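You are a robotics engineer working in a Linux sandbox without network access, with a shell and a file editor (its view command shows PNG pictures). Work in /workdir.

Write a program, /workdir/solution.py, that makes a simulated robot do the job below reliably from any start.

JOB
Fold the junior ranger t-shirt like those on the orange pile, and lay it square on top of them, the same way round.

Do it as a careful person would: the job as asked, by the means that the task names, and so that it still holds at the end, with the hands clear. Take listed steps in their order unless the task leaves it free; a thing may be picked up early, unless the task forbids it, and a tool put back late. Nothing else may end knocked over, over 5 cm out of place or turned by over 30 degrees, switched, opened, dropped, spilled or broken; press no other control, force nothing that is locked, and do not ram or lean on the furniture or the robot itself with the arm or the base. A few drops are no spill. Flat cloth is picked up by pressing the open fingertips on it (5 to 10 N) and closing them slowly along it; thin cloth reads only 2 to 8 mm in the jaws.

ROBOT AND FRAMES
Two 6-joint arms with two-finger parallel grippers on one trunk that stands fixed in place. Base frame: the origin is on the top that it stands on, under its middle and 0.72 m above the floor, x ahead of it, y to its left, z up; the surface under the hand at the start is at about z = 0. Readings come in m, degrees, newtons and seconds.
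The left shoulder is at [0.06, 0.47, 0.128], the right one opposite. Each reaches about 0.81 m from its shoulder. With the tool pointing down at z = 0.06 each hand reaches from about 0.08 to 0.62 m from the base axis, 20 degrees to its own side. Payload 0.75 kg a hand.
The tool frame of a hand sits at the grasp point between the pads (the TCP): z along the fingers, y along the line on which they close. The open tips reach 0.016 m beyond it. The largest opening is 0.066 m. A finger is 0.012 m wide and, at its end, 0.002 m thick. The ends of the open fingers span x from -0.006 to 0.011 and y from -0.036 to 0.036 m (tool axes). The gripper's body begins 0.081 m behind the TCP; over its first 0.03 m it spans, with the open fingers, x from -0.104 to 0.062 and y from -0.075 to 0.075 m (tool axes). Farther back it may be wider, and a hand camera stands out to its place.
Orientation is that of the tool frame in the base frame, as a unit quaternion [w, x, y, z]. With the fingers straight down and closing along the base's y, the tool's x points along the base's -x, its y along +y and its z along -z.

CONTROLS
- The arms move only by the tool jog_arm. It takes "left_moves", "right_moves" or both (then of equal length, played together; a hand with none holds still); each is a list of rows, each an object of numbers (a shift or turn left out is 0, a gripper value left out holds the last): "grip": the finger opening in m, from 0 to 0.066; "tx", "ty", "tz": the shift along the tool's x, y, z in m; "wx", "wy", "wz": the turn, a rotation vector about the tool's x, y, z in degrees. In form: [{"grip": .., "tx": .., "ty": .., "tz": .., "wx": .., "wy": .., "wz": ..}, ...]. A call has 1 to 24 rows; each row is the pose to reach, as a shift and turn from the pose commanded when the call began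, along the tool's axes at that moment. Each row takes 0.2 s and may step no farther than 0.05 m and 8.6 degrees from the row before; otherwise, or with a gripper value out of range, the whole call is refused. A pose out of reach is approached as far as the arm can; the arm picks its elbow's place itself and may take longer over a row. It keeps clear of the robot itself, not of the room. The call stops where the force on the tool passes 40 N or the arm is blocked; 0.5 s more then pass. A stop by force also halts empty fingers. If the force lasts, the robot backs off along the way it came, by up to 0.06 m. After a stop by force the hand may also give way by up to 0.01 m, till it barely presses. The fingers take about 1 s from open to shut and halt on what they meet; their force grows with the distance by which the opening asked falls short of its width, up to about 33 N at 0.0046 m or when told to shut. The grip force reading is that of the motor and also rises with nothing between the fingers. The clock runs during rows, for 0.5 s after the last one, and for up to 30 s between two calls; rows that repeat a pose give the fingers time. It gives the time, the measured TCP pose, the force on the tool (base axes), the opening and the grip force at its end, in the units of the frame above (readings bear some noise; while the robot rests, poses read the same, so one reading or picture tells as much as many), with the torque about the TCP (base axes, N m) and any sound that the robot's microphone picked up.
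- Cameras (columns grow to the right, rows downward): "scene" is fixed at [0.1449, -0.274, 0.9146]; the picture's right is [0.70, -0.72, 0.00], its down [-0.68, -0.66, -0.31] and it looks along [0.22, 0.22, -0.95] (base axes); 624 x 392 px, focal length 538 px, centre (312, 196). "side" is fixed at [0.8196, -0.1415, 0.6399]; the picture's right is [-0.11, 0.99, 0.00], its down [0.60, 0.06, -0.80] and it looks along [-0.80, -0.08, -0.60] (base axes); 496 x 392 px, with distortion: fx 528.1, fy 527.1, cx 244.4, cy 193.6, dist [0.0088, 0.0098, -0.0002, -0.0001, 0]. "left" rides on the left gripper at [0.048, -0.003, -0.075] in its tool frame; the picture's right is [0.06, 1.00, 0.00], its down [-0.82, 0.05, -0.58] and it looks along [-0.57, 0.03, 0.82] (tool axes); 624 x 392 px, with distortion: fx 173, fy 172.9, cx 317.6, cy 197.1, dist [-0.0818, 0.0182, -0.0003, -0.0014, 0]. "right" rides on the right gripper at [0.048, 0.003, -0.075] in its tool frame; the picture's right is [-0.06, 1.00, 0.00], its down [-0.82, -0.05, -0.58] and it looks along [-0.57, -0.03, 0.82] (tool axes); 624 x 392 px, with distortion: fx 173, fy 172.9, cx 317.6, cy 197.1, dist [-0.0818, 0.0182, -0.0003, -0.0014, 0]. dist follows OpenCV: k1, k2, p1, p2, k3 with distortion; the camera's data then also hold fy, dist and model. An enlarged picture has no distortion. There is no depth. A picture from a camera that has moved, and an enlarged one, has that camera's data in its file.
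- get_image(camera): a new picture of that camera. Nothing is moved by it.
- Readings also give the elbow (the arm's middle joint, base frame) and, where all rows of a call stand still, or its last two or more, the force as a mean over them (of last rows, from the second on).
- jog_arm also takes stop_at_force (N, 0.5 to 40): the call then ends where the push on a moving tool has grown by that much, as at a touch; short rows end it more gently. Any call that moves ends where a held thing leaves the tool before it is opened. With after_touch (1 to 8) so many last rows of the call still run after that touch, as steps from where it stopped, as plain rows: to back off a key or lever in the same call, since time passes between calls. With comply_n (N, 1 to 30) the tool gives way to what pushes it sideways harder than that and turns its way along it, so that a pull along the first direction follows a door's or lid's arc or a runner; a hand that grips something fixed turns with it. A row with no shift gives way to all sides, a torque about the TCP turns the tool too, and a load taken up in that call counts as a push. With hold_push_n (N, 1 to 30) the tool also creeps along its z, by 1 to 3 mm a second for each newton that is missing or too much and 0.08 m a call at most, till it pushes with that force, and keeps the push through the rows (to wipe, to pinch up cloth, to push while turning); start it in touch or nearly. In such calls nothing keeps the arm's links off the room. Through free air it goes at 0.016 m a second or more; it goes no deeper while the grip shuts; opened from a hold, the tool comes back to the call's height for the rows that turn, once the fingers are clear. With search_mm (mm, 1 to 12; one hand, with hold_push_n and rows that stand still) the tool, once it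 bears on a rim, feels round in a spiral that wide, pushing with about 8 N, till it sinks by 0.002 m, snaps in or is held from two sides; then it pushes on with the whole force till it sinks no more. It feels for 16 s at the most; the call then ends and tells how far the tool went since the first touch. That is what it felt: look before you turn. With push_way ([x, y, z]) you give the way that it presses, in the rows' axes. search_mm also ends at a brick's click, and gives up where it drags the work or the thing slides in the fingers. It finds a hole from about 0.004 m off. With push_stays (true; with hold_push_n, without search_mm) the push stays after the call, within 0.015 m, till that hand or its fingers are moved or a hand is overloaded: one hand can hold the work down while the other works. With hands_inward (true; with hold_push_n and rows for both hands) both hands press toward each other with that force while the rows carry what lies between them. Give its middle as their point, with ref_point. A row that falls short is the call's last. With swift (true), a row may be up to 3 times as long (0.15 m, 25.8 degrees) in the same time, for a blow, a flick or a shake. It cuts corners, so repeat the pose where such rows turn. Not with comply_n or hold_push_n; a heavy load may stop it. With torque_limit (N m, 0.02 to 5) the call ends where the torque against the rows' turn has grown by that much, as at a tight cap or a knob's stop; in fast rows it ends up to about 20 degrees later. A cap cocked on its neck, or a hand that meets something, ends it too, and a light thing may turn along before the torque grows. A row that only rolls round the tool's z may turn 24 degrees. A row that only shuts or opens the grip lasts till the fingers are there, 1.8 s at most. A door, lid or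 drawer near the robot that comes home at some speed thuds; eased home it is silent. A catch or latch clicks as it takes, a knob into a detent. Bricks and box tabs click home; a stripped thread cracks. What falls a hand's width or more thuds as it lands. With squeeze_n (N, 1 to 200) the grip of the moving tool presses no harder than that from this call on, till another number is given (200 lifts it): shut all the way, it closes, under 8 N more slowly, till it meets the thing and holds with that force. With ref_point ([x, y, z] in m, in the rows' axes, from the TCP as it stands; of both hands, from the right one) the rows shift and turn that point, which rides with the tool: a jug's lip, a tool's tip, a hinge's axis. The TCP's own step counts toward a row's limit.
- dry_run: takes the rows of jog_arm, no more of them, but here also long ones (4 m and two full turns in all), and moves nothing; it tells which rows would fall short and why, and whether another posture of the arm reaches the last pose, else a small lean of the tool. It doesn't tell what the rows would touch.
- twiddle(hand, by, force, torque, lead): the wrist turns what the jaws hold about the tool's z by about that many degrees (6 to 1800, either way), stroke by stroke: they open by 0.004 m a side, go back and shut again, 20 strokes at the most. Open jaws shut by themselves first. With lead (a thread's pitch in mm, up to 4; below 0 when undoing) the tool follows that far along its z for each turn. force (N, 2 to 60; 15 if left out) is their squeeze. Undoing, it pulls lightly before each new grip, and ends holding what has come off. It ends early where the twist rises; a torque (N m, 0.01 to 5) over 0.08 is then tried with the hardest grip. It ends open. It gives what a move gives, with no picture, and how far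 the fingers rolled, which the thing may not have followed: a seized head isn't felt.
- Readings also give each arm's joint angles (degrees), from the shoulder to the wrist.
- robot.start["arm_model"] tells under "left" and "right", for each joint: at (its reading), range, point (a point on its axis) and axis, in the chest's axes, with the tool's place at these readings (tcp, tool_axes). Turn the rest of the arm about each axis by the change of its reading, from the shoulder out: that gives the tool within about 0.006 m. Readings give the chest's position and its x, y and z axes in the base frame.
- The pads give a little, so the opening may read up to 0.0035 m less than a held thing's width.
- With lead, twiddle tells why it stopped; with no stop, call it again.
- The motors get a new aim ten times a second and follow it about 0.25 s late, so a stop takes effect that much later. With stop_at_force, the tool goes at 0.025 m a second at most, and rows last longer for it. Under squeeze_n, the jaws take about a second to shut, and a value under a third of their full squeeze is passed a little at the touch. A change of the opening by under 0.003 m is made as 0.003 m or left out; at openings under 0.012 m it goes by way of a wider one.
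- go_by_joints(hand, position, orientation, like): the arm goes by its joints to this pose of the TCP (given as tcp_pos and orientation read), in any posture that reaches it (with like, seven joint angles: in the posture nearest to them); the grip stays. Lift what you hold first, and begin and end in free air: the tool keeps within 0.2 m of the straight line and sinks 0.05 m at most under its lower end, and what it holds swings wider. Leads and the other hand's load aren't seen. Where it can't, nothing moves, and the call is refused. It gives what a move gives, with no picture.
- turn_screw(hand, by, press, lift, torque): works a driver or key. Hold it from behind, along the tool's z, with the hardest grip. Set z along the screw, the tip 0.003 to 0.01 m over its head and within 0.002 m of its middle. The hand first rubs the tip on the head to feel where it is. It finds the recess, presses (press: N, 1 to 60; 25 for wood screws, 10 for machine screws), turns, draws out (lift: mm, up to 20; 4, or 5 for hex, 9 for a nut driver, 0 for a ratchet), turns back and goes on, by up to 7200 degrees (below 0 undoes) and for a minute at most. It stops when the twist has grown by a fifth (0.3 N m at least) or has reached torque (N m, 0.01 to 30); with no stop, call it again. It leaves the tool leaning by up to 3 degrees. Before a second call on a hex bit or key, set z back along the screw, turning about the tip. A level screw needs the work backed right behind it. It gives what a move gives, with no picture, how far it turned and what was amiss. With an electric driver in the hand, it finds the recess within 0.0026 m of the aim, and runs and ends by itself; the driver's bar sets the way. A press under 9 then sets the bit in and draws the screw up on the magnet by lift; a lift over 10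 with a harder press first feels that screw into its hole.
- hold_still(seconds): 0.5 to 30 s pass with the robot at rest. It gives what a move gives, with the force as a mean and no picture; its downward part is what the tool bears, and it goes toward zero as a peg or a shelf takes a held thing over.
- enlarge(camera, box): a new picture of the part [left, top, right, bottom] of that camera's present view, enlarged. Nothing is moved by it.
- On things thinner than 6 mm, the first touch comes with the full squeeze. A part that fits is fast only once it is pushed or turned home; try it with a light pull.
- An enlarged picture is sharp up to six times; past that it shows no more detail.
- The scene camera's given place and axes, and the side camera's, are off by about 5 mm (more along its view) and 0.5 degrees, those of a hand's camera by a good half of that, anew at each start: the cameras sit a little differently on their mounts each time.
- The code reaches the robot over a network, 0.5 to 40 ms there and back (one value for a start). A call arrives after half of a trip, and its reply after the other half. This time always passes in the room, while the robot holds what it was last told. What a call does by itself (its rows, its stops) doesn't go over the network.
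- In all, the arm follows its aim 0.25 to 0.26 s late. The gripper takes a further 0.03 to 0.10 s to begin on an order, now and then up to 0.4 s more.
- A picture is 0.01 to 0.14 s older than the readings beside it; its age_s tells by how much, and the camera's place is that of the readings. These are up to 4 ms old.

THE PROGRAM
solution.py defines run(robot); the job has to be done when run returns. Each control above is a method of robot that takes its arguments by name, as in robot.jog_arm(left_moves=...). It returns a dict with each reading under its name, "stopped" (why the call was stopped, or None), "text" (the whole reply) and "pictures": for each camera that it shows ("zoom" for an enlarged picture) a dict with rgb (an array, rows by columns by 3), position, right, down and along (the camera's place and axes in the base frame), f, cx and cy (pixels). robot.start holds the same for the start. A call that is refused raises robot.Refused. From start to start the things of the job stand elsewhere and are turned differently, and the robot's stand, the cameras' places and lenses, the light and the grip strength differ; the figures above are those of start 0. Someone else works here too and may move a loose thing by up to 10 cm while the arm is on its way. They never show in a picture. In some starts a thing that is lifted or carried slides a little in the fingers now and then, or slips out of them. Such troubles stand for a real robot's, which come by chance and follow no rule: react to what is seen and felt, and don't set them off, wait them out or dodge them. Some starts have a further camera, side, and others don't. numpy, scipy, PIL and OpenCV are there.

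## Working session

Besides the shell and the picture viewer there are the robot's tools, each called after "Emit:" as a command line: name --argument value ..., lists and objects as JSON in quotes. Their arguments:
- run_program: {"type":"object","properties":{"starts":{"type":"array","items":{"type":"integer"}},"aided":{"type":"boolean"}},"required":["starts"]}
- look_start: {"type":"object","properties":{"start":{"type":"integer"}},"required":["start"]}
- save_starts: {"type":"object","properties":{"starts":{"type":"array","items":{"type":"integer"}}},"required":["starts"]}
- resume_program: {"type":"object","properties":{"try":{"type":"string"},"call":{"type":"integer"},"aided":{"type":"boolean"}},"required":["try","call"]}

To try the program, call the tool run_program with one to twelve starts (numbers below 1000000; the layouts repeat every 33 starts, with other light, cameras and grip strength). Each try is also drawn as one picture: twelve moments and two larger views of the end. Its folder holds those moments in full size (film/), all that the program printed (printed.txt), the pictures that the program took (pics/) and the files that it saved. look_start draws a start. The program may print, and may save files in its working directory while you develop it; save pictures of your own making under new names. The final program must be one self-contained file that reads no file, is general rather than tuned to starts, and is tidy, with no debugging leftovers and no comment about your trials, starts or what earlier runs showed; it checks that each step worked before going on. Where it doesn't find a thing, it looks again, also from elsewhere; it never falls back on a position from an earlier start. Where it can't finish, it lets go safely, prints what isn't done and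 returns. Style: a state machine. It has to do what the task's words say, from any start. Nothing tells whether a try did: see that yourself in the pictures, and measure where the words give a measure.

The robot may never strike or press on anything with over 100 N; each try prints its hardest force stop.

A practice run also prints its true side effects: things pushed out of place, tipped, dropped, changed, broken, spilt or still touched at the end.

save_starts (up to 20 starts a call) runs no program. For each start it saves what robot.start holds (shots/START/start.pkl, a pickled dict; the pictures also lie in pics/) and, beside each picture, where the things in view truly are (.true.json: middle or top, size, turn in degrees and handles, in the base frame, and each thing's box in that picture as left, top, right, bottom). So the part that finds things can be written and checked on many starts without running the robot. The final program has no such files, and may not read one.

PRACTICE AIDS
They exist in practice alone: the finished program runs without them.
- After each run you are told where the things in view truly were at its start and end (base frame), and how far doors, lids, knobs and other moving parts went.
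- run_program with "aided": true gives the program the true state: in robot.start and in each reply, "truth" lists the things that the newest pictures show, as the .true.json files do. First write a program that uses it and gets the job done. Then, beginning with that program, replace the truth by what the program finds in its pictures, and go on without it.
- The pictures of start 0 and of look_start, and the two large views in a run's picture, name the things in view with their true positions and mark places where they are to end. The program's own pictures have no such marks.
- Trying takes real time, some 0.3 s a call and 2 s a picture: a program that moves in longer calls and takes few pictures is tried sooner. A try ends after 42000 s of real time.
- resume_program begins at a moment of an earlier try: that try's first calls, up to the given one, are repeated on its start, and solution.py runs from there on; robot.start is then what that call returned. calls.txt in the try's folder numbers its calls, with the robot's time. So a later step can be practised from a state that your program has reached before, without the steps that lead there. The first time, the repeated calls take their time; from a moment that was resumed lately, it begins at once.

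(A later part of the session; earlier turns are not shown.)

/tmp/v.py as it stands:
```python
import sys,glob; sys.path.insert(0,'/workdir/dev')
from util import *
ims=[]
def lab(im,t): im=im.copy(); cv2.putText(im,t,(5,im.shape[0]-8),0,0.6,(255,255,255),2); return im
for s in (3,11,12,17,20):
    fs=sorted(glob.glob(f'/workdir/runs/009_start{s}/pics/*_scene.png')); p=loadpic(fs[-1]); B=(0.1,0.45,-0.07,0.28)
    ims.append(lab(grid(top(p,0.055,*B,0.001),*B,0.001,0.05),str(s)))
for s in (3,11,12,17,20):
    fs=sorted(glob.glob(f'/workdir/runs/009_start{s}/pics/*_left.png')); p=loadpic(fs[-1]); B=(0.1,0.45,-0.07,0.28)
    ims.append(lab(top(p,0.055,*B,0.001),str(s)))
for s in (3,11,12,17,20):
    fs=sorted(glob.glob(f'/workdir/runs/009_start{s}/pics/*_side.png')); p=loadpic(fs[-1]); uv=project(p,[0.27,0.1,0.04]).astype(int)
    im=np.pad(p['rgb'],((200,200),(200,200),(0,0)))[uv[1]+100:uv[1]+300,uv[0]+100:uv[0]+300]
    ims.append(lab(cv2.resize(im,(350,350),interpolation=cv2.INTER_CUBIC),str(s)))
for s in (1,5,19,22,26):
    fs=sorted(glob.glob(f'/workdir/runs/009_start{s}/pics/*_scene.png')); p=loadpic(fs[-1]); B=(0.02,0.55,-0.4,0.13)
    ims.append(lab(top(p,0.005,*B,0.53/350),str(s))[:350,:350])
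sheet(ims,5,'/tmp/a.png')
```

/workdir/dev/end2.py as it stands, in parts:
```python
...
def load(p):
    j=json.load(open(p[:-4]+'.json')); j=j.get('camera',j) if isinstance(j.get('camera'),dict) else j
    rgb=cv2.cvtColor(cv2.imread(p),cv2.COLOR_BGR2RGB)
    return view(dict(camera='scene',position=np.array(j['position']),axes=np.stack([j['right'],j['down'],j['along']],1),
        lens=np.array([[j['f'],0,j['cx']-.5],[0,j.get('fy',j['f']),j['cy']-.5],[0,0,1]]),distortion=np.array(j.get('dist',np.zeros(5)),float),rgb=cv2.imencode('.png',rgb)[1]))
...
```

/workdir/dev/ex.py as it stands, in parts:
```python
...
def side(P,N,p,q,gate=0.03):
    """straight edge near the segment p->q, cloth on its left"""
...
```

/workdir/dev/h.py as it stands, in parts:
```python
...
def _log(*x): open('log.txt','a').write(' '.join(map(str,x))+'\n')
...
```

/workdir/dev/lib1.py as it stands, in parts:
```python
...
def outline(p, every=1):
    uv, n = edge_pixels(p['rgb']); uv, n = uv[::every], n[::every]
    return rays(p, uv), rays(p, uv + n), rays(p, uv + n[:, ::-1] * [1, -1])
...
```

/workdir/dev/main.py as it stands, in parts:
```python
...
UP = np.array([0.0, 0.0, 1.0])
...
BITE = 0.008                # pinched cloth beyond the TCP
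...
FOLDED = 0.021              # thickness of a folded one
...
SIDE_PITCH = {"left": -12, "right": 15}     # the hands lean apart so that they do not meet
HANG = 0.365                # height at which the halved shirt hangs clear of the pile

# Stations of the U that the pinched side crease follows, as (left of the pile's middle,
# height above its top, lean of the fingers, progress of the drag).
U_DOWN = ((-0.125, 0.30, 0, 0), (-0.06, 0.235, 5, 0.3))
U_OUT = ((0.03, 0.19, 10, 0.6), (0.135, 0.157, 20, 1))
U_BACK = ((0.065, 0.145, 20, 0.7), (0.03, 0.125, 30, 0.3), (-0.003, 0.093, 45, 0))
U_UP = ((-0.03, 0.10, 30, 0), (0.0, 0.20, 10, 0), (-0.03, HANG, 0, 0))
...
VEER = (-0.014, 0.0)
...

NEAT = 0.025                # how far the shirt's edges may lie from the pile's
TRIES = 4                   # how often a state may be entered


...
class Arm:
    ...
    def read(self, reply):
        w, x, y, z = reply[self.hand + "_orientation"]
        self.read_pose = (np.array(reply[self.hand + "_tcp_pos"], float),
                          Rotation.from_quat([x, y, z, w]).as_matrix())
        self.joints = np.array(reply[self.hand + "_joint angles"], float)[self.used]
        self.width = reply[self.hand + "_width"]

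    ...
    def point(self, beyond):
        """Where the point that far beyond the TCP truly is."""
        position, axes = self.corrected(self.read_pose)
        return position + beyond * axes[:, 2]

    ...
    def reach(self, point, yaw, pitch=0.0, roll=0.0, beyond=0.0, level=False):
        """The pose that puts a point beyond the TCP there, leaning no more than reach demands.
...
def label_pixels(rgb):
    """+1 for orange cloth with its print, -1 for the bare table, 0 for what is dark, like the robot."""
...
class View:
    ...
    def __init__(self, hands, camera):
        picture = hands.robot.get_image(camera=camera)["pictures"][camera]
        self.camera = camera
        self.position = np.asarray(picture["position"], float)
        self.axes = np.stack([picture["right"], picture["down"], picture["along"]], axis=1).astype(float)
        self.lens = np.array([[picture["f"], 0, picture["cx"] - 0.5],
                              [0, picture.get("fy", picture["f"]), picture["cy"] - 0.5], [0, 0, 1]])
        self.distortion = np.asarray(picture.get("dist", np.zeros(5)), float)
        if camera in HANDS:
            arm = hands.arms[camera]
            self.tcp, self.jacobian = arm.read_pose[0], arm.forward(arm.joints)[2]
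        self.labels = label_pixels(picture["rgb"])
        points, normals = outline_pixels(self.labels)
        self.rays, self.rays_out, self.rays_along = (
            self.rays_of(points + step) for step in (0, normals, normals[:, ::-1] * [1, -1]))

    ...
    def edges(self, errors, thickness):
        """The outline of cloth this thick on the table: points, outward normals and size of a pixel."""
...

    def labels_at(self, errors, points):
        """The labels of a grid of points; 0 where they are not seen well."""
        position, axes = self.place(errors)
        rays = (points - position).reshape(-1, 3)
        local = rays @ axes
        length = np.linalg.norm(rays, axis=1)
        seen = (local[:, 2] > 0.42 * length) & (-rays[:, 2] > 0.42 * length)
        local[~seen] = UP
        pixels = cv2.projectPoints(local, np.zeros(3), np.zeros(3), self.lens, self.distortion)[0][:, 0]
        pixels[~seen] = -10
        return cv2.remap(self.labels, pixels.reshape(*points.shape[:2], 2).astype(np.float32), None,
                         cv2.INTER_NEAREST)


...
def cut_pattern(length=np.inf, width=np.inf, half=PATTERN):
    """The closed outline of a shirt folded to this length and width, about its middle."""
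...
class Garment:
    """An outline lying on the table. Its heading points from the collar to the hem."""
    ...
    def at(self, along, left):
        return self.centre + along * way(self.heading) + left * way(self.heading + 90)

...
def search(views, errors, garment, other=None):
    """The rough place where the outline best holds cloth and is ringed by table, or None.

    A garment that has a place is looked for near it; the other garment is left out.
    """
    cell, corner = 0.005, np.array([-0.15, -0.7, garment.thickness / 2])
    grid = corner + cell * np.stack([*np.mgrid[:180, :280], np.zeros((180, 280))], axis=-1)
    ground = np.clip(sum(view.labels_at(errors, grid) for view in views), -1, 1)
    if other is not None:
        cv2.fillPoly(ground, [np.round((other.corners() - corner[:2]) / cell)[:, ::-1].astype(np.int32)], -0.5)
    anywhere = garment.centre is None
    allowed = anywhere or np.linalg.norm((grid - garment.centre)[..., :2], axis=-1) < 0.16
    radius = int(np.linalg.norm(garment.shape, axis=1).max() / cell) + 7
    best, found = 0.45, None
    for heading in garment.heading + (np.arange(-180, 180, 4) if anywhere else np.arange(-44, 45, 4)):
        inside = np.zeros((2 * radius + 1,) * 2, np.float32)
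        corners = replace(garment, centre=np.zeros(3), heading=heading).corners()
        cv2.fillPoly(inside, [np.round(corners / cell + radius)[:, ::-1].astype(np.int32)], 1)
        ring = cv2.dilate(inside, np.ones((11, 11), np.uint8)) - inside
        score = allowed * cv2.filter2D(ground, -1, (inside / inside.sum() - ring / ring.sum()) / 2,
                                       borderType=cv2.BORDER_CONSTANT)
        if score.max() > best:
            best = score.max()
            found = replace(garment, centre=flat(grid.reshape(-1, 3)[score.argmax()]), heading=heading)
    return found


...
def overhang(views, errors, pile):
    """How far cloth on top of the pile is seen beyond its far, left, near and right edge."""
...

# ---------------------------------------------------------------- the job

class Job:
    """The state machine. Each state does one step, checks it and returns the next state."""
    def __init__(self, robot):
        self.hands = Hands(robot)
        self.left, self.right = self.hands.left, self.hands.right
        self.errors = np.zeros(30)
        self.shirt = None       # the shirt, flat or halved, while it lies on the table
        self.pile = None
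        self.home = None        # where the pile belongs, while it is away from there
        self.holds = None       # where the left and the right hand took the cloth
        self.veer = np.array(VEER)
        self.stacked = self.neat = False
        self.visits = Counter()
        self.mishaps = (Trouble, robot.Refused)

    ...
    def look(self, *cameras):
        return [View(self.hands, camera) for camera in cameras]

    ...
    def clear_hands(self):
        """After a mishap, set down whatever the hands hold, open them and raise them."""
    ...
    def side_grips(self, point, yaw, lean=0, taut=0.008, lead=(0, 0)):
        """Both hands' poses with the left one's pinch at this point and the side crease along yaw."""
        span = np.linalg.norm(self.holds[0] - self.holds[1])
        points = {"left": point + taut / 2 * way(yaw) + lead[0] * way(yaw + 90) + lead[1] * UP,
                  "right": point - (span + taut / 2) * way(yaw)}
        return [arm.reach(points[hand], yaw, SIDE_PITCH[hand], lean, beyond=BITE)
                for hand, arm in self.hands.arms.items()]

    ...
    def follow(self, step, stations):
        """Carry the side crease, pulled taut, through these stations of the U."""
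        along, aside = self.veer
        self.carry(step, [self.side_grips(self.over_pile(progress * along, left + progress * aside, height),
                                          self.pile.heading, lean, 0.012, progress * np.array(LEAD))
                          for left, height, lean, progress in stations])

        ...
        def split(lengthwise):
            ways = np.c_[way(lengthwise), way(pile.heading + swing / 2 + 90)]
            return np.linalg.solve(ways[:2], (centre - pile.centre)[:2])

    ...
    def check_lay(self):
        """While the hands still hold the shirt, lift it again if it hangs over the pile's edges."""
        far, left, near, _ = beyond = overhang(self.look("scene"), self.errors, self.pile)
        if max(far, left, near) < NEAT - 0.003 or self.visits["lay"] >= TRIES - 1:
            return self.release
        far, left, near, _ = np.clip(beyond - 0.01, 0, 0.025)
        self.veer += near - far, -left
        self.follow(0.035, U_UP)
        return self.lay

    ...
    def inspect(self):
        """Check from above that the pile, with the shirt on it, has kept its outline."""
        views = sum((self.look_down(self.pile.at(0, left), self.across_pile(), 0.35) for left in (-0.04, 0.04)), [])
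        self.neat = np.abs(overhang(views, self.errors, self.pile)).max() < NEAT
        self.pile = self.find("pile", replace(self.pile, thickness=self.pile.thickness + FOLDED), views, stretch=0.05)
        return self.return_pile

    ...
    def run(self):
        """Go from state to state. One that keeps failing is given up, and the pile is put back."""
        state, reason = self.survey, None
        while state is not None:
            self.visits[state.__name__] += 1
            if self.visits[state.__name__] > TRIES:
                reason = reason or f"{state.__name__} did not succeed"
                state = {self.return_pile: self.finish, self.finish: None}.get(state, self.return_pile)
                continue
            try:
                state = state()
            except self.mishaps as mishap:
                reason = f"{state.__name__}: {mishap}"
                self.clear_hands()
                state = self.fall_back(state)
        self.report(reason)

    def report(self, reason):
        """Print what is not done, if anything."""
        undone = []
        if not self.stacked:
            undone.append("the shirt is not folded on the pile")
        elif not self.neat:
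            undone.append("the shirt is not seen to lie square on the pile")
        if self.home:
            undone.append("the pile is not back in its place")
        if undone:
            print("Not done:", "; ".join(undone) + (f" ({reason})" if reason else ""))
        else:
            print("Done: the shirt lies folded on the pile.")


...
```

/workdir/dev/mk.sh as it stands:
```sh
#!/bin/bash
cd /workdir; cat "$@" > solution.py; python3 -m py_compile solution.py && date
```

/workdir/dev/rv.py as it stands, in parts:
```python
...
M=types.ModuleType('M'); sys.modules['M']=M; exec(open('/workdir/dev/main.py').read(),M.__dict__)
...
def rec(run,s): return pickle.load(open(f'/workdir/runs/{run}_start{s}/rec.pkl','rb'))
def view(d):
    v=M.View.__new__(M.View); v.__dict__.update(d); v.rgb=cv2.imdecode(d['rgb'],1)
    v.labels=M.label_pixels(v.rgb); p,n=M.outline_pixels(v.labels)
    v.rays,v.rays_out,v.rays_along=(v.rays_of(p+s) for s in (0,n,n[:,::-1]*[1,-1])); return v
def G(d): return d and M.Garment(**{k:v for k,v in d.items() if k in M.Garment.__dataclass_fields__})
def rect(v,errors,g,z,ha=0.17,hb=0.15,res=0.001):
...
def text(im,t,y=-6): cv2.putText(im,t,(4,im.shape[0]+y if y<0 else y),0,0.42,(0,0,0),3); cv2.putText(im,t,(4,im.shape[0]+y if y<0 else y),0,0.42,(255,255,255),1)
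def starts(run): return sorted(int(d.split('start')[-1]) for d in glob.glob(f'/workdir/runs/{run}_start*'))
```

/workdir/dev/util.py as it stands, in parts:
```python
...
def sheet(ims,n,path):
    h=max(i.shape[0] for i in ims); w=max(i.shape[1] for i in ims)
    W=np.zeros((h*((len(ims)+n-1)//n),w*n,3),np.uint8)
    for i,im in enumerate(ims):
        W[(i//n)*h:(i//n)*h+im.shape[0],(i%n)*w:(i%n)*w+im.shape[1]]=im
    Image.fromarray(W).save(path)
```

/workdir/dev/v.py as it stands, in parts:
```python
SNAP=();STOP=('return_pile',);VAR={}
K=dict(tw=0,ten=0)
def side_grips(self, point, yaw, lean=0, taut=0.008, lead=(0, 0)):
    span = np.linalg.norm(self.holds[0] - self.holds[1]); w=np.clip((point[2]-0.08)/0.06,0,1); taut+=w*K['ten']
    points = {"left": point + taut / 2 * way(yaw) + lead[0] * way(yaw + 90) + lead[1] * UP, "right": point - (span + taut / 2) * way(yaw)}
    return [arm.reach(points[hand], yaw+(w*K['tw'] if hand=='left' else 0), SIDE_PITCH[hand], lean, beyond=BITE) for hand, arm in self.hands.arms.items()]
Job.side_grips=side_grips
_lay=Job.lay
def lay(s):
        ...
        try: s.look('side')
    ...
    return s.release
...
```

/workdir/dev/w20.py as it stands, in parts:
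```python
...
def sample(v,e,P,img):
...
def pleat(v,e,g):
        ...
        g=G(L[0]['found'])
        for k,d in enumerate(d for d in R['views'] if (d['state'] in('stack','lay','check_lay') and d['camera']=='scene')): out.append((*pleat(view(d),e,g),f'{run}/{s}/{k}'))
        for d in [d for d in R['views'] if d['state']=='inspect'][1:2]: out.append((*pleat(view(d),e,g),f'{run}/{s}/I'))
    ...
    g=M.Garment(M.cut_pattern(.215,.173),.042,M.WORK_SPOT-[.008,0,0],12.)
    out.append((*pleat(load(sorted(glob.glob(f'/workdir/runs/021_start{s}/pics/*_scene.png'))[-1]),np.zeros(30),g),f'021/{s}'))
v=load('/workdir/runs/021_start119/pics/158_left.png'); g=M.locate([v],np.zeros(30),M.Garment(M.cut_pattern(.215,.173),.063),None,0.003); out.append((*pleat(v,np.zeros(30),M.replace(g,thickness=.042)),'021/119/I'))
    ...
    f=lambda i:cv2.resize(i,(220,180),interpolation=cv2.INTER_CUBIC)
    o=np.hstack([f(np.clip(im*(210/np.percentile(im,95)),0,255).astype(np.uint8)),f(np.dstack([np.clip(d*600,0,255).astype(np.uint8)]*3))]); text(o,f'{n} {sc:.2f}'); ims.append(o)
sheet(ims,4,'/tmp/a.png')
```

```bash
cd /workdir/dev && cat ids.py; echo ------; cat h.py; echo ------; cat rv.py; echo ------; cat end2.py; ls
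```

```text
IDS={0: [0.3501, 0.0391, 0.2045, 0.428, -0.3989, 0.248], 1: [0.3525, 0.0232, 0.2077, 0.304, -0.3475, 0.2853], 2: [0.288, 0.0071, 0.2045, 0.3759, -0.3594, 0.2831], 3: [0.35, 0.0441, 0.2046, 0.3118, -0.2789, 0.3012], 4: [0.3486, 0.0506, 0.2044, 0.3264, -0.3729, 0.3033], 5: [0.2879, 0.0092, 0.2049, 0.3741, -0.4206, 0.247], 6: [0.288, 0.0097, 0.2048, 0.2739, -0.2239, 0.3162], 7: [0.3496, 0.0426, 0.2046, 0.3284, -0.2583, 0.2665], 8: [0.3501, 0.0415, 0.2044, 0.3002, -0.2913, 0.3014], 9: [0.2887, 0.0049, 0.2044, 0.3, -0.2915, 0.2699], 10: [0.2875, 0.0146, 0.205, 0.3217, -0.3052, 0.3108], 11: [0.3523, 0.0244, 0.2042, 0.3526, -0.3325, 0.2668], 12: [0.2882, 0.001, 0.2049, 0.2791, -0.2163, 0.3192], 13: [0.2883, 0.012, 0.205, 0.2785, -0.2177, 0.3157], 14: [0.2879, 0.0006, 0.2043, 0.2693, -0.2299, 0.3341], 15: [0.3513, 0.0278, 0.2043, 0.3264, -0.3729, 0.2897], 16: [0.3495, 0.0456, 0.2045, 0.346, -0.3906, 0.24], 17: [0.3505, 0.0351, 0.2044, 0.355, -0.4018, 0.3011], 18: [0.2875, 0.0131, 0.2044, 0.3457, -0.3621, 0.2519], 19: [0.2878, 0.007, 0.2046, 0.4157, -0.3369, 0.2446], 20: [0.3506, 0.0363, 0.2044, 0.3066, -0.3188, 0.2441], 21: [0.2887, 0.001, 0.2047, 0.3301, -0.2565, 0.2866], 22: [0.2873, 0.012, 0.2045, 0.371, -0.3776, 0.3047], 23: [0.3486, 0.0483, 0.205, 0.3238, -0.3586, 0.2795], 24: [0.3511, 0.0332, 0.2044, 0.3103, -0.2811, 0.3323], 25: [0.2879, 0.0109, 0.2044, 0.3724, -0.4205, 0.2472], 26: [0.3508, 0.0319, 0.2041, 0.4205, -0.3745, 0.2577], 27: [0.3496, 0.0416, 0.2044, 0.3208, -0.2681, 0.2914], 28: [0.2883, -0.0081, 0.2044, 0.3393, -0.3217, 0.3102], 29: [0.2882, -0.0146, 0.2045, 0.3008, -0.2905, 0.2685], 30: [0.3487, 0.0476, 0.2047, 0.353, -0.3175, 0.3016], 31: [0.2879, 0.0054, 0.2044, 0.3531, -0.305, 0.2333], 32: [0.3521, 0.0211, 0.2044, 0.3145, -0.334, 0.2616]}
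def which(robot):
    P=[t for t in robot.start.get("truth") or [] if "size" in t]
    if P:
        c=max(P,key=lambda t:t["centre"][2])["centre"]
        return min(PILE,key=lambda s:np.hypot(PILE[s][0]-c[0],PILE[s][1]-c[1]))
    v=np.r_[robot.start["left_tcp_pos"],robot.start["right_tcp_pos"]]
    return min(IDS,key=lambda s:np.linalg.norm(v-IDS[s]))
PILE={0: (0.32, 0.262, 23.0), 1: (0.283, 0.332, 22.0), 2: (0.348, 0.357, -11.0), 3: (0.28, 0.242, -12.0), 4: (0.335, 0.336, 10.0), 5: (0.327, 0.264, 27.0), 6: (0.347, 0.326, -10.0), 7: (0.349, 0.336, -4.0), 8: (0.36, 0.339, -11.0), 9: (0.361, 0.287, 20.0), 10: (0.271, 0.313, 21.0), 11: (0.285, 0.318, -13.0), 12: (0.335, 0.38, 2.0), 13: (0.358, 0.368, 3.0), 14: (0.271, 0.258, -10.0), 15: (0.29, 0.304, -19.0), 16: (0.338, 0.371, -19.0), 17: (0.286, 0.334, 9.0), 18: (0.371, 0.34, 5.0), 19: (0.343, 0.284, 21.0), 20: (0.306, 0.282, 15.0), 21: (0.38, 0.366, 6.0), 22: (0.318, 0.295, 14.0), 23: (0.291, 0.358, -9.0), 24: (0.36, 0.348, -22.0), 25: (0.309, 0.281, 11.0), 26: (0.31, 0.275, 22.0), 27: (0.297, 0.356, -6.0), 28: (0.24, 0.3, -12.0), 29: (0.383, 0.362, 1.0), 30: (0.251, 0.279, -26.0), 31: (0.336, 0.246, 27.0), 32: (0.323, 0.246, 23.0)}
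------


import time, pickle, traceback
_t0=time.time(); _S={'state':'','n':0}; _rec={'views':[],'loc':[],'truth':[]}
np.set_printoptions(suppress=True, precision=3, linewidth=170)
def _log(*x): open('log.txt','a').write(' '.join(map(str,x))+'\n')
class _Spy:
    def __init__(s,r): s.r=r; s.start=r.start; s.Refused=r.Refused; s.pic=None; s.last=r.start
    def _t(s,rep):
        if rep.get('truth'): _rec['truth'].append((_S['state'],rep.get('clock'),rep['truth']))
    def jog_arm(s,**k): s.last=s.r.jog_arm(**k); return s.last
    def get_image(s,camera):
        rep=s.r.get_image(camera=camera); s.pic=rep['pictures'][camera]; s._t(rep); _S['truth']=rep.get('truth'); return rep
_vi=View.__init__
def _vinit(s,hands,camera):
    _vi(s,hands,camera); d={k:v for k,v in s.__dict__.items() if k in('camera','position','axes','lens','distortion','tcp','jacobian')}
    d['rgb']=hands.robot.pic.get('rgb'); d['state']=_S['state']; d['truth']=_S.get('truth'); s.id=len(_rec['views']); _rec['views'].append(d)
View.__init__=_vinit
_loc=locate
def _g(g): return 'None' if g is None else f'c{g.centre[:2]} h{g.heading:.1f} L{g.length:.3f} W{g.width:.3f} t{g.thickness:.3f} sup{g.support:.2f} sh{g.sharpness:.2f}'
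def locate(views,errors,garment,other=None,stretch=0.003):
    t=time.process_time(); g=_loc(views,errors,garment,other,stretch)
    tr=[(x['centre'][:2],x.get('yaw')) for x in (_rec['views'][views[-1].id]['truth'] or []) if ('size' in x)==(garment.thickness>0.015)]
    _log('  LOC',[v.id for v in views],_g(g),f'{time.process_time()-t:.1f}s',tr[:2])
    _rec['loc'].append(dict(state=_S['state'],ids=[v.id for v in views],errors=errors.copy(),garment=dict(garment.__dict__),other=other and dict(other.__dict__),stretch=stretch,found=g and dict(g.__dict__))); return g
_play=Hands.play
def _p(s,tracks,**k):
    try: _play(s,tracks,**k)
    finally:
        r=s.robot.last; o=f'[{time.time()-_t0:4.0f} {r["clock"]:.0f}] {_S["state"][:9]} {r.get("stopped") or ""}'
        for h in tracks:
            a=s.arms[h]; p=a.point(0); goal=tracks[h][-1][0]; e='' if goal is None else np.round((p-goal[0])*1000).astype(int)
            o+=f' | {h[0]} {p} e{e} F{np.round(r.get(h+"_force",0)).astype(int)} w{a.width*1000:.1f} d{a.drop*1000:.0f}'
        _log(o)
        odd=[l for l in r.get('text','').split('\n') if 'short' in l or 'body' in l or 'sound' in l]
        if odd: _log('   ODD',odd)
    if _S['state'] in SNAP:
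        try: s.robot.r.get_image(camera='side')
        except Exception: pass
Hands.play=_p
def _wrap(name):
    f=getattr(Job,name)
    def g(s):
        _S['state']=name; _S['job']=s; _log('STATE',name)
        if name in STOP: return None
        return f(s)
    g.__name__=name; setattr(Job,name,g)
for _n in [n for n in ('survey','measure_pile','take_middle','halve','fetch_pile','take_side','lift','lay','check_lay','release','smooth','inspect','return_pile','finish') if hasattr(Job,n)]: _wrap(_n)
_oh=overhang
def overhang(*a): r=_oh(*a); _log('  OVER',r); return r
_ch=Job.clear_hands
def _clear(s): _log('  MISHAP',traceback.format_exc()[-600:]); print('MISHAP',_S['state']); _ch(s)
Job.clear_hands=_clear
_pp=Job.push_pile
def _push(s,*a): _log('  PUSH',np.array(a)); _pp(s,*a); _log('  expect',_g(s.pile))
Job.push_pile=_push
_run=run
def run(robot):
    S=which(robot); globals().update(VAR.get(S,{})); _log(S,VAR.get(S))
    try: _run(_Spy(robot))
    except Exception as e:
        print('FAIL',_S['state'],repr(e)[:150]); _log(traceback.format_exc())
    for v in _rec['views']: v['rgb']=None if v['rgb'] is None else cv2.imencode('.png',v['rgb'])[1]
    _rec['var']=VAR.get(S); pickle.dump(_rec,open('rec.pkl','wb'))
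------
"""helpers for rec.pkl"""
import sys,glob,pickle,types; sys.path.insert(0,'/workdir/dev')
import numpy as np, cv2
from util import sheet
M=types.ModuleType('M'); sys.modules['M']=M; exec(open('/workdir/dev/main.py').read(),M.__dict__)
np.set_printoptions(suppress=True,precision=3,linewidth=170)
def rec(run,s): return pickle.load(open(f'/workdir/runs/{run}_start{s}/rec.pkl','rb'))
def view(d):
    v=M.View.__new__(M.View); v.__dict__.update(d); v.rgb=cv2.imdecode(d['rgb'],1)
    v.labels=M.label_pixels(v.rgb); p,n=M.outline_pixels(v.labels)
    v.rays,v.rays_out,v.rays_along=(v.rays_of(p+s) for s in (0,n,n[:,::-1]*[1,-1])); return v
def G(d): return d and M.Garment(**{k:v for k,v in d.items() if k in M.Garment.__dataclass_fields__})
def rect(v,errors,g,z,ha=0.17,hb=0.15,res=0.001):
    a,b=np.meshgrid(np.arange(ha,-ha,-res),np.arange(hb,-hb,-res),indexing='ij')
    P=g.at(a[...,None],b[...,None])+z*M.UP; pos,A=v.place(errors); L=(P-pos).reshape(-1,3)@A
    bad=L[:,2]<0.3*np.linalg.norm(L,axis=1); L[bad]=[0,0,1]
    px=cv2.projectPoints(L,np.zeros(3),np.zeros(3),v.lens,v.distortion)[0][:,0]; px[bad]=-10
    im=cv2.remap(v.rgb,px.reshape(*a.shape,2).astype(np.float32),None,cv2.INTER_CUBIC)
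    im=np.clip(im*(200/np.percentile(im,95)),0,255).astype(np.uint8)
    to=lambda Q:np.round(np.c_[(hb-Q[:,1])/res,(ha-Q[:,0])/res]).astype(np.int32)
    return im,to
def box(im,to,l,w,col,c=(0,0)): cv2.polylines(im,[to(np.array([[1,1],[1,-1],[-1,-1],[-1,1]])*[l/2,w/2]+c)],True,col,1,cv2.LINE_AA)
def text(im,t,y=-6): cv2.putText(im,t,(4,im.shape[0]+y if y<0 else y),0,0.42,(0,0,0),3); cv2.putText(im,t,(4,im.shape[0]+y if y<0 else y),0,0.42,(255,255,255),1)
def starts(run): return sorted(int(d.split('start')[-1]) for d in glob.glob(f'/workdir/runs/{run}_start*'))
------
"""last look down of each try, rectified, with the outline's size; needs only the pictures that every run leaves"""
import sys,glob,json
from rv import *
run=sys.argv[1]; ims=[]
def load(p):
    j=json.load(open(p[:-4]+'.json')); j=j.get('camera',j) if isinstance(j.get('camera'),dict) else j
    rgb=cv2.cvtColor(cv2.imread(p),cv2.COLOR_BGR2RGB)
    return view(dict(camera='scene',position=np.array(j['position']),axes=np.stack([j['right'],j['down'],j['along']],1),
        lens=np.array([[j['f'],0,j['cx']-.5],[0,j.get('fy',j['f']),j['cy']-.5],[0,0,1]]),distortion=np.array(j.get('dist',np.zeros(5)),float),rgb=cv2.imencode('.png',rgb)[1]))
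for s in list(map(int,sys.argv[2:])) or starts(run):
    v=load(sorted(glob.glob(f'/workdir/runs/{run}_start{s}/pics/*_left.png'))[-1]); e=np.zeros(30)
    g=M.locate([v],e,M.Garment(M.cut_pattern(.222,.18),.063),None,0.1)
    P=M.land(v.place(e),v.rays,0.056)-g.centre[:2]; P=P[np.linalg.norm(P,axis=1)<0.2]@np.c_[M.way(g.heading),M.way(g.heading+90)][:2]
    lo,hi=P.min(0),P.max(0); im,to=rect(v,e,g,0.056,0.15,0.14,0.0006); box(im,to,.229,.189,(0,255,255),(lo+hi)/2)
    o=f'{s} {(hi-lo)[0]*1000:.0f} x {(hi-lo)[1]*1000:.0f}'; print(o); text(im,o,14); ims.append(im)
sheet(ims,4,'/tmp/a.png')
e1.py
e2.py
e3.py
e4.py
e5.py
e6.py
end.py
end2.py
ex.py
ex2.py
ex3.py
fake.py
fake2.py
field.npy
h.py
ids.py
kin0.py
lib0.py
lib1.py
main.py
main_012.py
main_014.py
main_019.py
main_021.py
mk.sh
outline.npy
res.py
res2.py
res3.py
rv.py
show.py
sides.py
stage.py
t1.py
t2.py
t3.py
t4.py
t5.py
t6.py
t7.py
t8.py
t9.py
util.py
v.py
v10.py
v19.py
vis0.py
w1.py
w10.py
w11.py
w12.py
w13.py
w14.py
w15.py
w16.py
w17.py
w18.py
w19.py
w2.py
w20.py
w3.py
w4.py
w5.py
w6.py
w7.py
w8.py
w9.py
x1.py
```

```bash
cd /workdir/dev && cat fake.py; echo -----; cat fake2.py; ls /workdir/runs | tail -30; ls /workdir/runs/021_start119 /workdir/runs/021_start119/pics | head -80
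```

```text
import sys,os; sys.path.insert(0,'/workdir/dev')
from util import load, project
import numpy as np, cv2
from scipy.spatial.transform import Rotation as Rot
class Fake:
    class Refused(Exception): pass
    def __init__(s,n,G):
        s.G=G; s.start=load(n); s.a={h:G['Arm'](s.start,h) for h in ('left','right')}; s.st=dict(s.start); s.t=0; s.trace=[]
        s.mount={}
        for h,a in s.a.items():
            p=s.start['pictures'][h]; s.mount[h]=(a.told[1].T@(np.array(p['position'])-a.told[0]),{k:a.told[1].T@np.array(p[k]) for k in('right','down','along')})
        Ga,cut,way=G['Garment'],G['cut_pattern'],G['way']; px,py,pa=G['PILE'][n%33]
        s.pile=Ga(cut(0.222,0.172),0.042,np.array([px,py,0]),pa); s.flat=Ga(cut(),0.004,np.array([0.4905,-0.053,0])-0.224*way(12),12); s.shirt=s.flat; s.shut=0
    def jog_arm(s,hold_push_n=None,**kw):
        n=0; G=s.G
        for h,a in s.a.items():
            rows=kw.get(h+'_moves')
            if not rows: continue
            p0,R0=a.told; pp,RR=p0,R0; n=len(rows); assert n<=24
            for r in rows:
                p=p0+R0@[r['tx'],r['ty'],r['tz']]; R=R0@Rot.from_rotvec([r['wx'],r['wy'],r['wz']],degrees=True).as_matrix()
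                assert np.linalg.norm(p-pp)<=0.05 and np.degrees(Rot.from_matrix(RR.T@R).magnitude())<=8.6,(p,pp)
                pp,RR=p,R; q0=a.joints; a.joints=a.inverse(p,R,a.joints); x,Q,_=a.forward(a.joints); miss=np.linalg.norm(x-p)+0.1*Rot.from_matrix(Q.T@R).magnitude()
                s.trace.append((s.t,h,p,R,a.joints.copy(),miss,np.abs(a.joints-q0).max(),G['_S']['state']))
                if 'grip' in r: a.width=max(r['grip'],0.007)
            if hold_push_n and a.width>0.01: p=p+R[:,2]*np.clip(p[2]-(0.058 if G['_S']['state']=='measure_pile' else 0.019),0,0.002*n)
            a.told=p,R; q=np.zeros(7); q[a.used]=a.joints; x=Rot.from_matrix(R).as_quat()
            s.st.update({h+'_tcp_pos':p,h+'_orientation':[x[3],*x[:3]],h+'_joint angles':q,h+'_width':a.width})
        st=G['_S']['state']
        if st=='halve': s.shirt=G['Garment'](G['cut_pattern'](0.23),0.01,G['CREASE_SPOT']-0.115*G['way'](88),88)
        if st=='lay' and s.shirt is not None: s.shirt=None; s.pile=G['replace'](s.pile,thickness=0.063)
        s.t+=0.2*n+0.5; s.st.update(clock=s.t,stopped=None); return dict(s.st)
    def get_image(s,camera):
        if camera=='side': camera='scene'; return {'pictures':{'side':s.get_image('scene')['pictures']['scene']}}
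        G=s.G; job=G['_S']['job']
        if G['_S']['state'] in('fetch_pile','return_pile') and job.pile is not None and job.home is not None: s.pile=G['replace'](s.pile,centre=job.pile.centre,heading=job.pile.heading)
        p=dict(s.start['pictures'][camera])
        if camera in s.a:
            x,R=s.a[camera].told; p['position']=x+R@s.mount[camera][0]
            for k,v in s.mount[camera][1].items(): p[k]=R@v
        im=np.full((392,624,3),(170,165,155),np.uint8)
        v=G['View'].__new__(G['View']); v.lens=np.array([[p['f'],0,p['cx']-.5],[0,p.get('fy',p['f']),p['cy']-.5],[0,0,1]]); v.distortion=np.asarray(p.get('dist',np.zeros(5)),float)
        if camera not in s.__dict__: s.__dict__[camera]=v.rays_of(np.stack(np.meshgrid(np.arange(624),np.arange(392)),-1).reshape(-1,2))
        A=np.stack([p['right'],p['down'],p['along']],1)
        for g in (s.shirt,s.pile):
            if g is None: continue
            m=np.zeros((1400,1600),np.uint8); cv2.fillPoly(m,[np.round((g.corners()+[0.4,0.8])[:,::-1]*1000).astype(np.int32)],1)
            for z in {min(0.005,g.thickness/2),g.thickness/2,max(g.thickness-0.006,g.thickness/2)}:
                P=(G['land']((np.array(p['position']),A),s.__dict__[camera],z)+[0.4,0.8])*1000
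                im[cv2.remap(m,P[:,::-1].reshape(392,624,2).astype(np.float32),None,cv2.INTER_NEAREST)>0]=(160,80,35)
        if camera in s.a: im[250:]=20
        p['rgb']=im; return {'pictures':{camera:p}}
def one(n):
    G={'__name__':'sol'}; import types; m=types.ModuleType('sol'); sys.modules['sol']=m; G=m.__dict__; exec(open('/workdir/solution.py').read(),G)
    os.makedirs(f'/tmp/fake/{n}',exist_ok=True); os.chdir(f'/tmp/fake/{n}')
    open('log.txt','w'); f=Fake(n,G); G['run'](f); L=open('log.txt').read()
    o=f'{n} t {f.t:.0f} last {G["_S"]["state"]} pushes {L.count("PUSH")} jump {max(t[6] for t in f.trace):.0f}'; seen=set()
    for t in f.trace:
        c=np.array([[x,y,z] for x in (-0.104,0.062) for y in (-0.075,0.075) for z in (-0.081,-0.111)])@t[3].T+t[2]
        if (t[5]>0.003 or t[6]>25 or c[:,2].min()<0.02) and (t[0],t[1]) not in seen: seen.add((t[0],t[1])); o+=f'\n    {t[7]} {t[0]:.1f} {t[1]} {t[2].round(3)} {t[4].round()} miss {t[5]:.3f} jump {t[6]:.0f} low {c[:,2].min():.3f}'
    return o
if __name__=='__main__':
    from multiprocessing import Pool
    cv2.setNumThreads(1)
    with Pool(4) as P: print('\n'.join(P.map(one,list(map(int,sys.argv[1:])),1)))
-----
"""offline run of the failure paths: a stop, a refusal or a slip is injected in one state"""
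import sys,types,os,io,contextlib
from fake import *
def one(a):
    state,kind,times=a; m=types.ModuleType('sol'); sys.modules['sol']=m; G=m.__dict__; exec(open('/workdir/solution.py').read(),G)
    d=f'/tmp/fake/{state}{kind}{times}'; os.makedirs(d,exist_ok=True); os.chdir(d); open('log.txt','w'); f=Fake(4,G); jog=f.jog_arm; left=[times]; get=f.get_image
    def bad(**k):
        if G['_S']['state']==state and left[0]>0 and kind!='blind' and 'Trouble' not in str(sys.exc_info()[0]) and 'Refused' not in str(sys.exc_info()[0]):
            left[0]-=1
            if kind=='refuse': raise f.Refused('no')
            r=jog(**k)
            if kind=='stop': r['stopped']='force'
            if kind=='slip': r['left_width']=0.0
            return r
        return jog(**k)
    def blind(camera):
        r=get(camera)
        if kind=='blind' and G['_S']['state']==state and left[0]>0: left[0]-=1; r['pictures'][camera]['rgb']=np.full((392,624,3),160,np.uint8)
        return r
    f.jog_arm=bad; f.get_image=blind; o=io.StringIO()
    with contextlib.redirect_stdout(o): G['run'](f)
    L=[l[6:] for l in open('log.txt').read().split('\n') if l.startswith('STATE')]
    return f'{a}: {" ".join(x[:6] for x in L)}\n     '+o.getvalue().strip().split('\n')[-1]+f'  lowest {min(t[2][2] for t in f.trace):.3f}'
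if __name__=='__main__':
    from multiprocessing import Pool
    cv2.setNumThreads(1)
    A=[('release','stop',1),('return_pile','blind',999),('return_pile','blind',10),('lay','slip',1)]
    with Pool(4) as P: print('\n'.join(P.map(one,A,1)))
020_start72
020_start73
020_start74
020_start75
020_start76
020_start77
021_start111
021_start112
021_start113
021_start114
021_start115
021_start116
021_start117
021_start118
021_start119
021_start120
021_start121
021_start122
022_start111
022_start114
022_start115
022_start118
022_start119
022_start120
022_start121
022_start41
022_start42
022_start46
022_start53
022_start70
/workdir/runs/021_start119:
calls.txt
film
film.png
pics
printed.txt
solution.py

/workdir/runs/021_start119/pics:
000_left.json
000_left.png
000_right.json
000_right.png
000_scene.json
000_scene.png
000_side.json
000_side.png
002_scene.json
002_scene.png
004_left.json
004_left.png
005_right.json
005_right.png
008_left.json
008_left.png
009_right.json
009_right.png
012_scene.json
012_scene.png
013_left.json
013_left.png
024_left.json
024_left.png
026_left.json
026_left.png
028_left.json
028_left.png
029_right.json
029_right.png
030_scene.json
030_scene.png
047_scene.json
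047_scene.png
048_left.json
048_left.png
049_right.json
049_right.png
051_left.json
051_left.png
060_left.json
060_left.png
073_left.json
073_left.png
082_left.json
082_left.png
084_scene.json
084_scene.png
086_left.json
086_left.png
090_left.json
090_left.png
091_right.json
091_right.png
092_scene.json
092_scene.png
108_scene.json
108_scene.png
128_left.json
128_left.png
131_left.json
131_left.png
140_left.json
140_left.png
149_left.json
149_left.png
158_left.json
158_left.png
```

```bash
cd /workdir/dev && python3 - <<'EOF'
s=open('main.py').read()
def rep(a,b):
    global s
    assert s.count(a)==1,(s.count(a),a); s=s.replace(a,b)
rep('''        self.labels = label_pixels(picture["rgb"])
''','''        self.rgb, self.labels = picture["rgb"], label_pixels(picture["rgb"])
''')
rep('''    def labels_at(self, errors, points):
        """The labels of a grid of points; 0 where they are not seen well."""
''','''    def sample(self, image, errors, points, blend=cv2.INTER_NEAREST):
        """What the picture, or its labels, hold at a grid of points; 0 where they are not seen well."""
''')
rep('''        return cv2.remap(self.labels, pixels.reshape(*points.shape[:2], 2).astype(np.float32), None,
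                         cv2.INTER_NEAREST)
''','''        return cv2.remap(image.astype(np.float32), pixels.reshape(*points.shape[:2], 2).astype(np.float32),
                         None, blend)
''')
rep("view.labels_at(errors, grid)","view.sample(view.labels, errors, grid)")
rep('''# ---------------------------------------------------------------- the job
''','''def pleat(view, errors, pile):
    """How dark, from 0 to 1, the shadow of a pleat is that runs across the shirt on top of the pile.

    It is sought near the half fold, in plain cloth and away from the pinched side.
    """
    along, left = np.mgrid[0:pile.length / 2 + 0.01:0.002, -0.02:pile.width / 2 + 0.01:0.002][..., None]
    grid = pile.at(along, left) + (pile.thickness + FOLDED) * UP
    cloth = view.sample(view.labels, errors, grid, cv2.INTER_LINEAR) > 0.99
    if cloth.sum() < 200:
        return 0.0
    red, green, _ = cv2.split(cv2.GaussianBlur(view.sample(view.rgb, errors, grid, cv2.INTER_LINEAR), (0, 0), 0.8))
    hue, shade = green / (red + 1), cloth * (green - 0.12 * red)
    plain = cv2.erode((cloth & (hue < np.median(hue[cloth]) + 0.12)).astype(np.uint8), np.ones((5, 5), np.uint8))
    around = cv2.morphologyEx(shade, cv2.MORPH_CLOSE, np.ones((9, 1), np.uint8))
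    return np.sort(plain * (1 - shade / np.maximum(around, 1)), axis=None)[-25]


# ---------------------------------------------------------------- the job
''')
open('main.py','w').write(s)
EOF
cat > w21.py <<'EOF'
import json
from rv import *
exec(open('end2.py').read().split("run=sys.argv[1]; ims=[]")[1].split("for s in list")[0])
out=[]
def add(v,e,g,n): out.append((M.pleat(v,e,g),v,e,g,n))
for run in sys.argv[1:]:
    for s in starts(run):
        if run=='021':
            g=M.Garment(M.cut_pattern(.215,.173),.042,M.WORK_SPOT-[.008,0,0],12.)
            add(load(sorted(glob.glob(f'/workdir/runs/021_start{s}/pics/*_scene.png'))[-1]),np.zeros(30),g,f'021/{s}'); continue
        R=rec(run,s); e=R['loc'][-1]['errors']; L=[l for l in R['loc'] if l['state']=='take_side']
        if not L: continue
        g=G(L[0]['found'])
        for k,d in enumerate(d for d in R['views'] if (d['state'] in('stack','lay','check_lay') and d['camera']=='scene')): add(view(d),e,g,f'{run}/{s}/{k}')
        for k,d in enumerate([d for d in R['views'] if d['state']=='inspect'][:2]): add(view(d),e,g,f'{run}/{s}/I{k}')
out.sort(key=lambda o:-o[0])
for nm,O in (('lay',[o for o in out if 'I' not in o[4]]),('insp',[o for o in out if 'I' in o[4]])):
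    print(nm,len(O),np.percentile([o[0] for o in O],[10,50,75,90])); print([(o[4],round(float(o[0]),2)) for o in O[:16]])
ims=[]
for sc,v,e,g,n in out[:24]:
    im,to=rect(v,e,g,g.thickness+.021,0.14,0.13,0.001); text(im,f'{n} {sc:.2f}'); ims.append(im)
sheet(ims,6,'/tmp/a.png')
EOF
python3 w21.py 017 018 019 020 021 022
```

```text
lay 211 [0.094 0.113 0.131 0.159]
[('021/119', 0.55), ('018/46/3', 0.45), ('017/42/1', 0.44), ('017/42/0', 0.43), ('018/46/2', 0.34), ('019/46/0', 0.29), ('018/46/1', 0.26), ('022/111/3', 0.25), ('017/45/3', 0.22), ('019/46/1', 0.22), ('022/118/3', 0.21), ('017/41/0', 0.2), ('017/42/2', 0.2), ('019/60/3', 0.19), ('019/46/2', 0.18), ('017/41/3', 0.17)]
insp 116 [0.066 0.086 0.097 0.111]
[('018/46/I0', 0.46), ('018/46/I1', 0.42), ('017/41/I1', 0.14), ('020/70/I1', 0.13), ('017/41/I0', 0.13), ('022/111/I1', 0.12), ('017/45/I1', 0.11), ('017/43/I0', 0.11), ('019/60/I1', 0.11), ('020/70/I0', 0.11), ('019/60/I0', 0.11), ('022/70/I1', 0.11), ('019/61/I1', 0.11), ('022/46/I1', 0.11), ('018/49/I1', 0.11), ('017/43/I1', 0.11)]
```

View /tmp/a.png

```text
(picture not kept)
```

```bash
cd /workdir/dev && grep -n "def pleat" main.py && python3 - <<'EOF'
s=open('main.py').read()
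def rep(a,b):
    global s
    assert s.count(a)==1,(s.count(a),a); s=s.replace(a,b)
rep('''HANG = 0.365                # height at which the halved shirt hangs clear of the pile
''','''HANG = 0.365                # height at which the halved shirt hangs clear of the pile
TWIST = -14                 # turn of the left hand that keeps the hanging half fold from curling
''')
rep('''NEAT = 0.025                # how far the shirt's edges may lie from the pile's
''','''NEAT = 0.025                # how far the shirt's edges may lie from the pile's
SMOOTH = 0.28               # a shadow darker than this is a pleat
''')
rep('''        return [arm.reach(points[hand], yaw, SIDE_PITCH[hand], lean, beyond=BITE)
''','''        yaws = {"left": yaw + np.interp(point[2], (0.08, 0.14), (0, self.twist)), "right": yaw}
        return [arm.reach(points[hand], yaws[hand], SIDE_PITCH[hand], lean, beyond=BITE)
''')
rep('''        self.veer = np.array(VEER)
''','''        self.veer, self.twist = np.array(VEER), TWIST
''')
rep('''        """While the hands still hold the shirt, lift it again if it hangs over the pile's edges."""
        far, left, near, _ = beyond = overhang(self.look("scene"), self.errors, self.pile)
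        if max(far, left, near) < NEAT - 0.003 or self.visits["lay"] >= TRIES - 1:
            return self.release
        far, left, near, _ = np.clip(beyond - 0.01, 0, 0.025)
        self.veer += near - far, -left
''','''        """While the hands still hold the shirt, lift it again if it is pleated or hangs over the pile's edges."""
        scene, = self.look("scene")
        beyond = overhang([scene], self.errors, self.pile)[:3]
        pleated = pleat(scene, self.errors, self.pile) > SMOOTH
        if (beyond.max() < NEAT - 0.003 and not pleated) or self.visits["lay"] >= TRIES:
            return self.release
        far, left, near = np.clip(beyond - 0.01, 0, 0.025)
        if pleated:
            self.twist -= 6
        else:
            self.veer += near - far, -left
''')
rep('''        """Check from above that the pile, with the shirt on it, has kept its outline."""
''','''        """Check from above that the shirt lies smooth and that the pile has kept its outline."""
''')
rep('''        self.neat = np.abs(overhang(views, self.errors, self.pile)).max() < NEAT
''','''        self.neat = (np.abs(overhang(views, self.errors, self.pile)).max() < NEAT
                     and max(pleat(view, self.errors, self.pile) for view in views) < SMOOTH)
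''')
rep("the shirt is not seen to lie square on the pile","the shirt is not seen to lie smooth and square on the pile")
rep("U_OUT = ((0.03, 0.19, 10, 0.6), (0.135, 0.157, 20, 1))","U_OUT = ((0.03, 0.19, 10, 0.6), (0.133, 0.157, 20, 1))")
open('main.py','w').write(s)
h=open('h.py').read()
if '_pl=' not in h:
    h=h.replace("_ch=Job.clear_hands","_pl=pleat\ndef pleat(*a): r=_pl(*a); _log('  PLEAT',round(float(r),2)); return r\n_ch=Job.clear_hands"); open('h.py','w').write(h)
open('v.py','w').write("SNAP=();STOP=();VAR={}\n")
EOF
awk 'length>120' main.py; ./mk.sh dev/main.py dev/ids.py dev/v.py dev/h.py; time python3 fake.py 0 20 7 12; grep -h PLEAT /tmp/fake/0/log.txt; ./mk.sh dev/main_021.py
```

```text
569:def pleat(view, errors, pile):
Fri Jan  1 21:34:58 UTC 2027
Done: the shirt lies folded on the pile.
Done: the shirt lies folded on the pile.
Done: the shirt lies folded on the pile.
Done: the shirt lies folded on the pile.
0 t 191 last finish pushes 6 jump 27
    measure_pile 9.0 left [0.411 0.078 0.163] [  48.   36.   48.    1.   95. -109.] miss 0.000 jump 27 low 0.241
20 t 190 last finish pushes 6 jump 27
    measure_pile 9.0 left [0.411 0.078 0.162] [  48.   36.   48.    1.   95. -109.] miss 0.000 jump 27 low 0.241
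7 t 194 last finish pushes 6 jump 27
    measure_pile 9.0 left [0.411 0.078 0.162] [  48.   36.   48.    1.   95. -109.] miss 0.000 jump 27 low 0.241
12 t 196 last finish pushes 6 jump 27
    measure_pile 9.0 left [0.411 0.078 0.163] [  48.   36.   48.    1.   95. -109.] miss 0.000 jump 27 low 0.241
  PLEAT 0.0
  PLEAT 0.0
  PLEAT 0.0
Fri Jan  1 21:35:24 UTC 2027
real	0m25.834s
user	0m49.749s
sys	0m1.087s
```

```bash
cd /workdir/dev && python3 - <<'EOF'
s=open('main.py').read()
a='''                reason = reason or f"{state.__name__} did not succeed"
'''
assert s.count(a)==1
s=s.replace(a,a+'''                self.clear_hands()
''')
open('main.py','w').write(s)
EOF
cat > v.py <<'EOF'
SNAP=();STOP=('return_pile',);VAR={}
_lift=Job.lift
def lift(s):
    s.twist=22; return _lift(s)
Job.lift=lift
_lay=Job.lay
def lay(s):
    for n,tw in enumerate((22,22,-14,-20)):
        s.twist=tw
        if n: s.follow(0.035,U_UP)
        _lay(s); v=s.look('scene'); _log('  TW',tw); pleat(v[0],s.errors,s.pile); overhang(v,s.errors,s.pile)
    return s.release
Job.lay=lay
EOF
./mk.sh dev/main.py dev/ids.py dev/v.py dev/h.py; python3 fake.py 20 13 9 8
```

```text
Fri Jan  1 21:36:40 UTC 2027
Not done: the pile is not back in its place
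Not done: the pile is not back in its place
Not done: the pile is not back in its place
Not done: the pile is not back in its place
20 t 198 last return_pile pushes 3 jump 27
    measure_pile 9.0 left [0.411 0.078 0.162] [  48.   36.   48.    1.   95. -109.] miss 0.000 jump 27 low 0.241
13 t 201 last return_pile pushes 3 jump 27
    measure_pile 9.0 left [0.411 0.078 0.162] [  48.   36.   48.    1.   95. -109.] miss 0.000 jump 27 low 0.241
9 t 199 last return_pile pushes 3 jump 28
    measure_pile 9.0 left [0.411 0.078 0.163] [  48.   37.   48.    1.   95. -109.] miss 0.000 jump 28 low 0.241
8 t 200 last return_pile pushes 3 jump 27
    measure_pile 9.0 left [0.411 0.078 0.163] [  48.   36.   48.    1.   95. -109.] miss 0.000 jump 27 low 0.241
```

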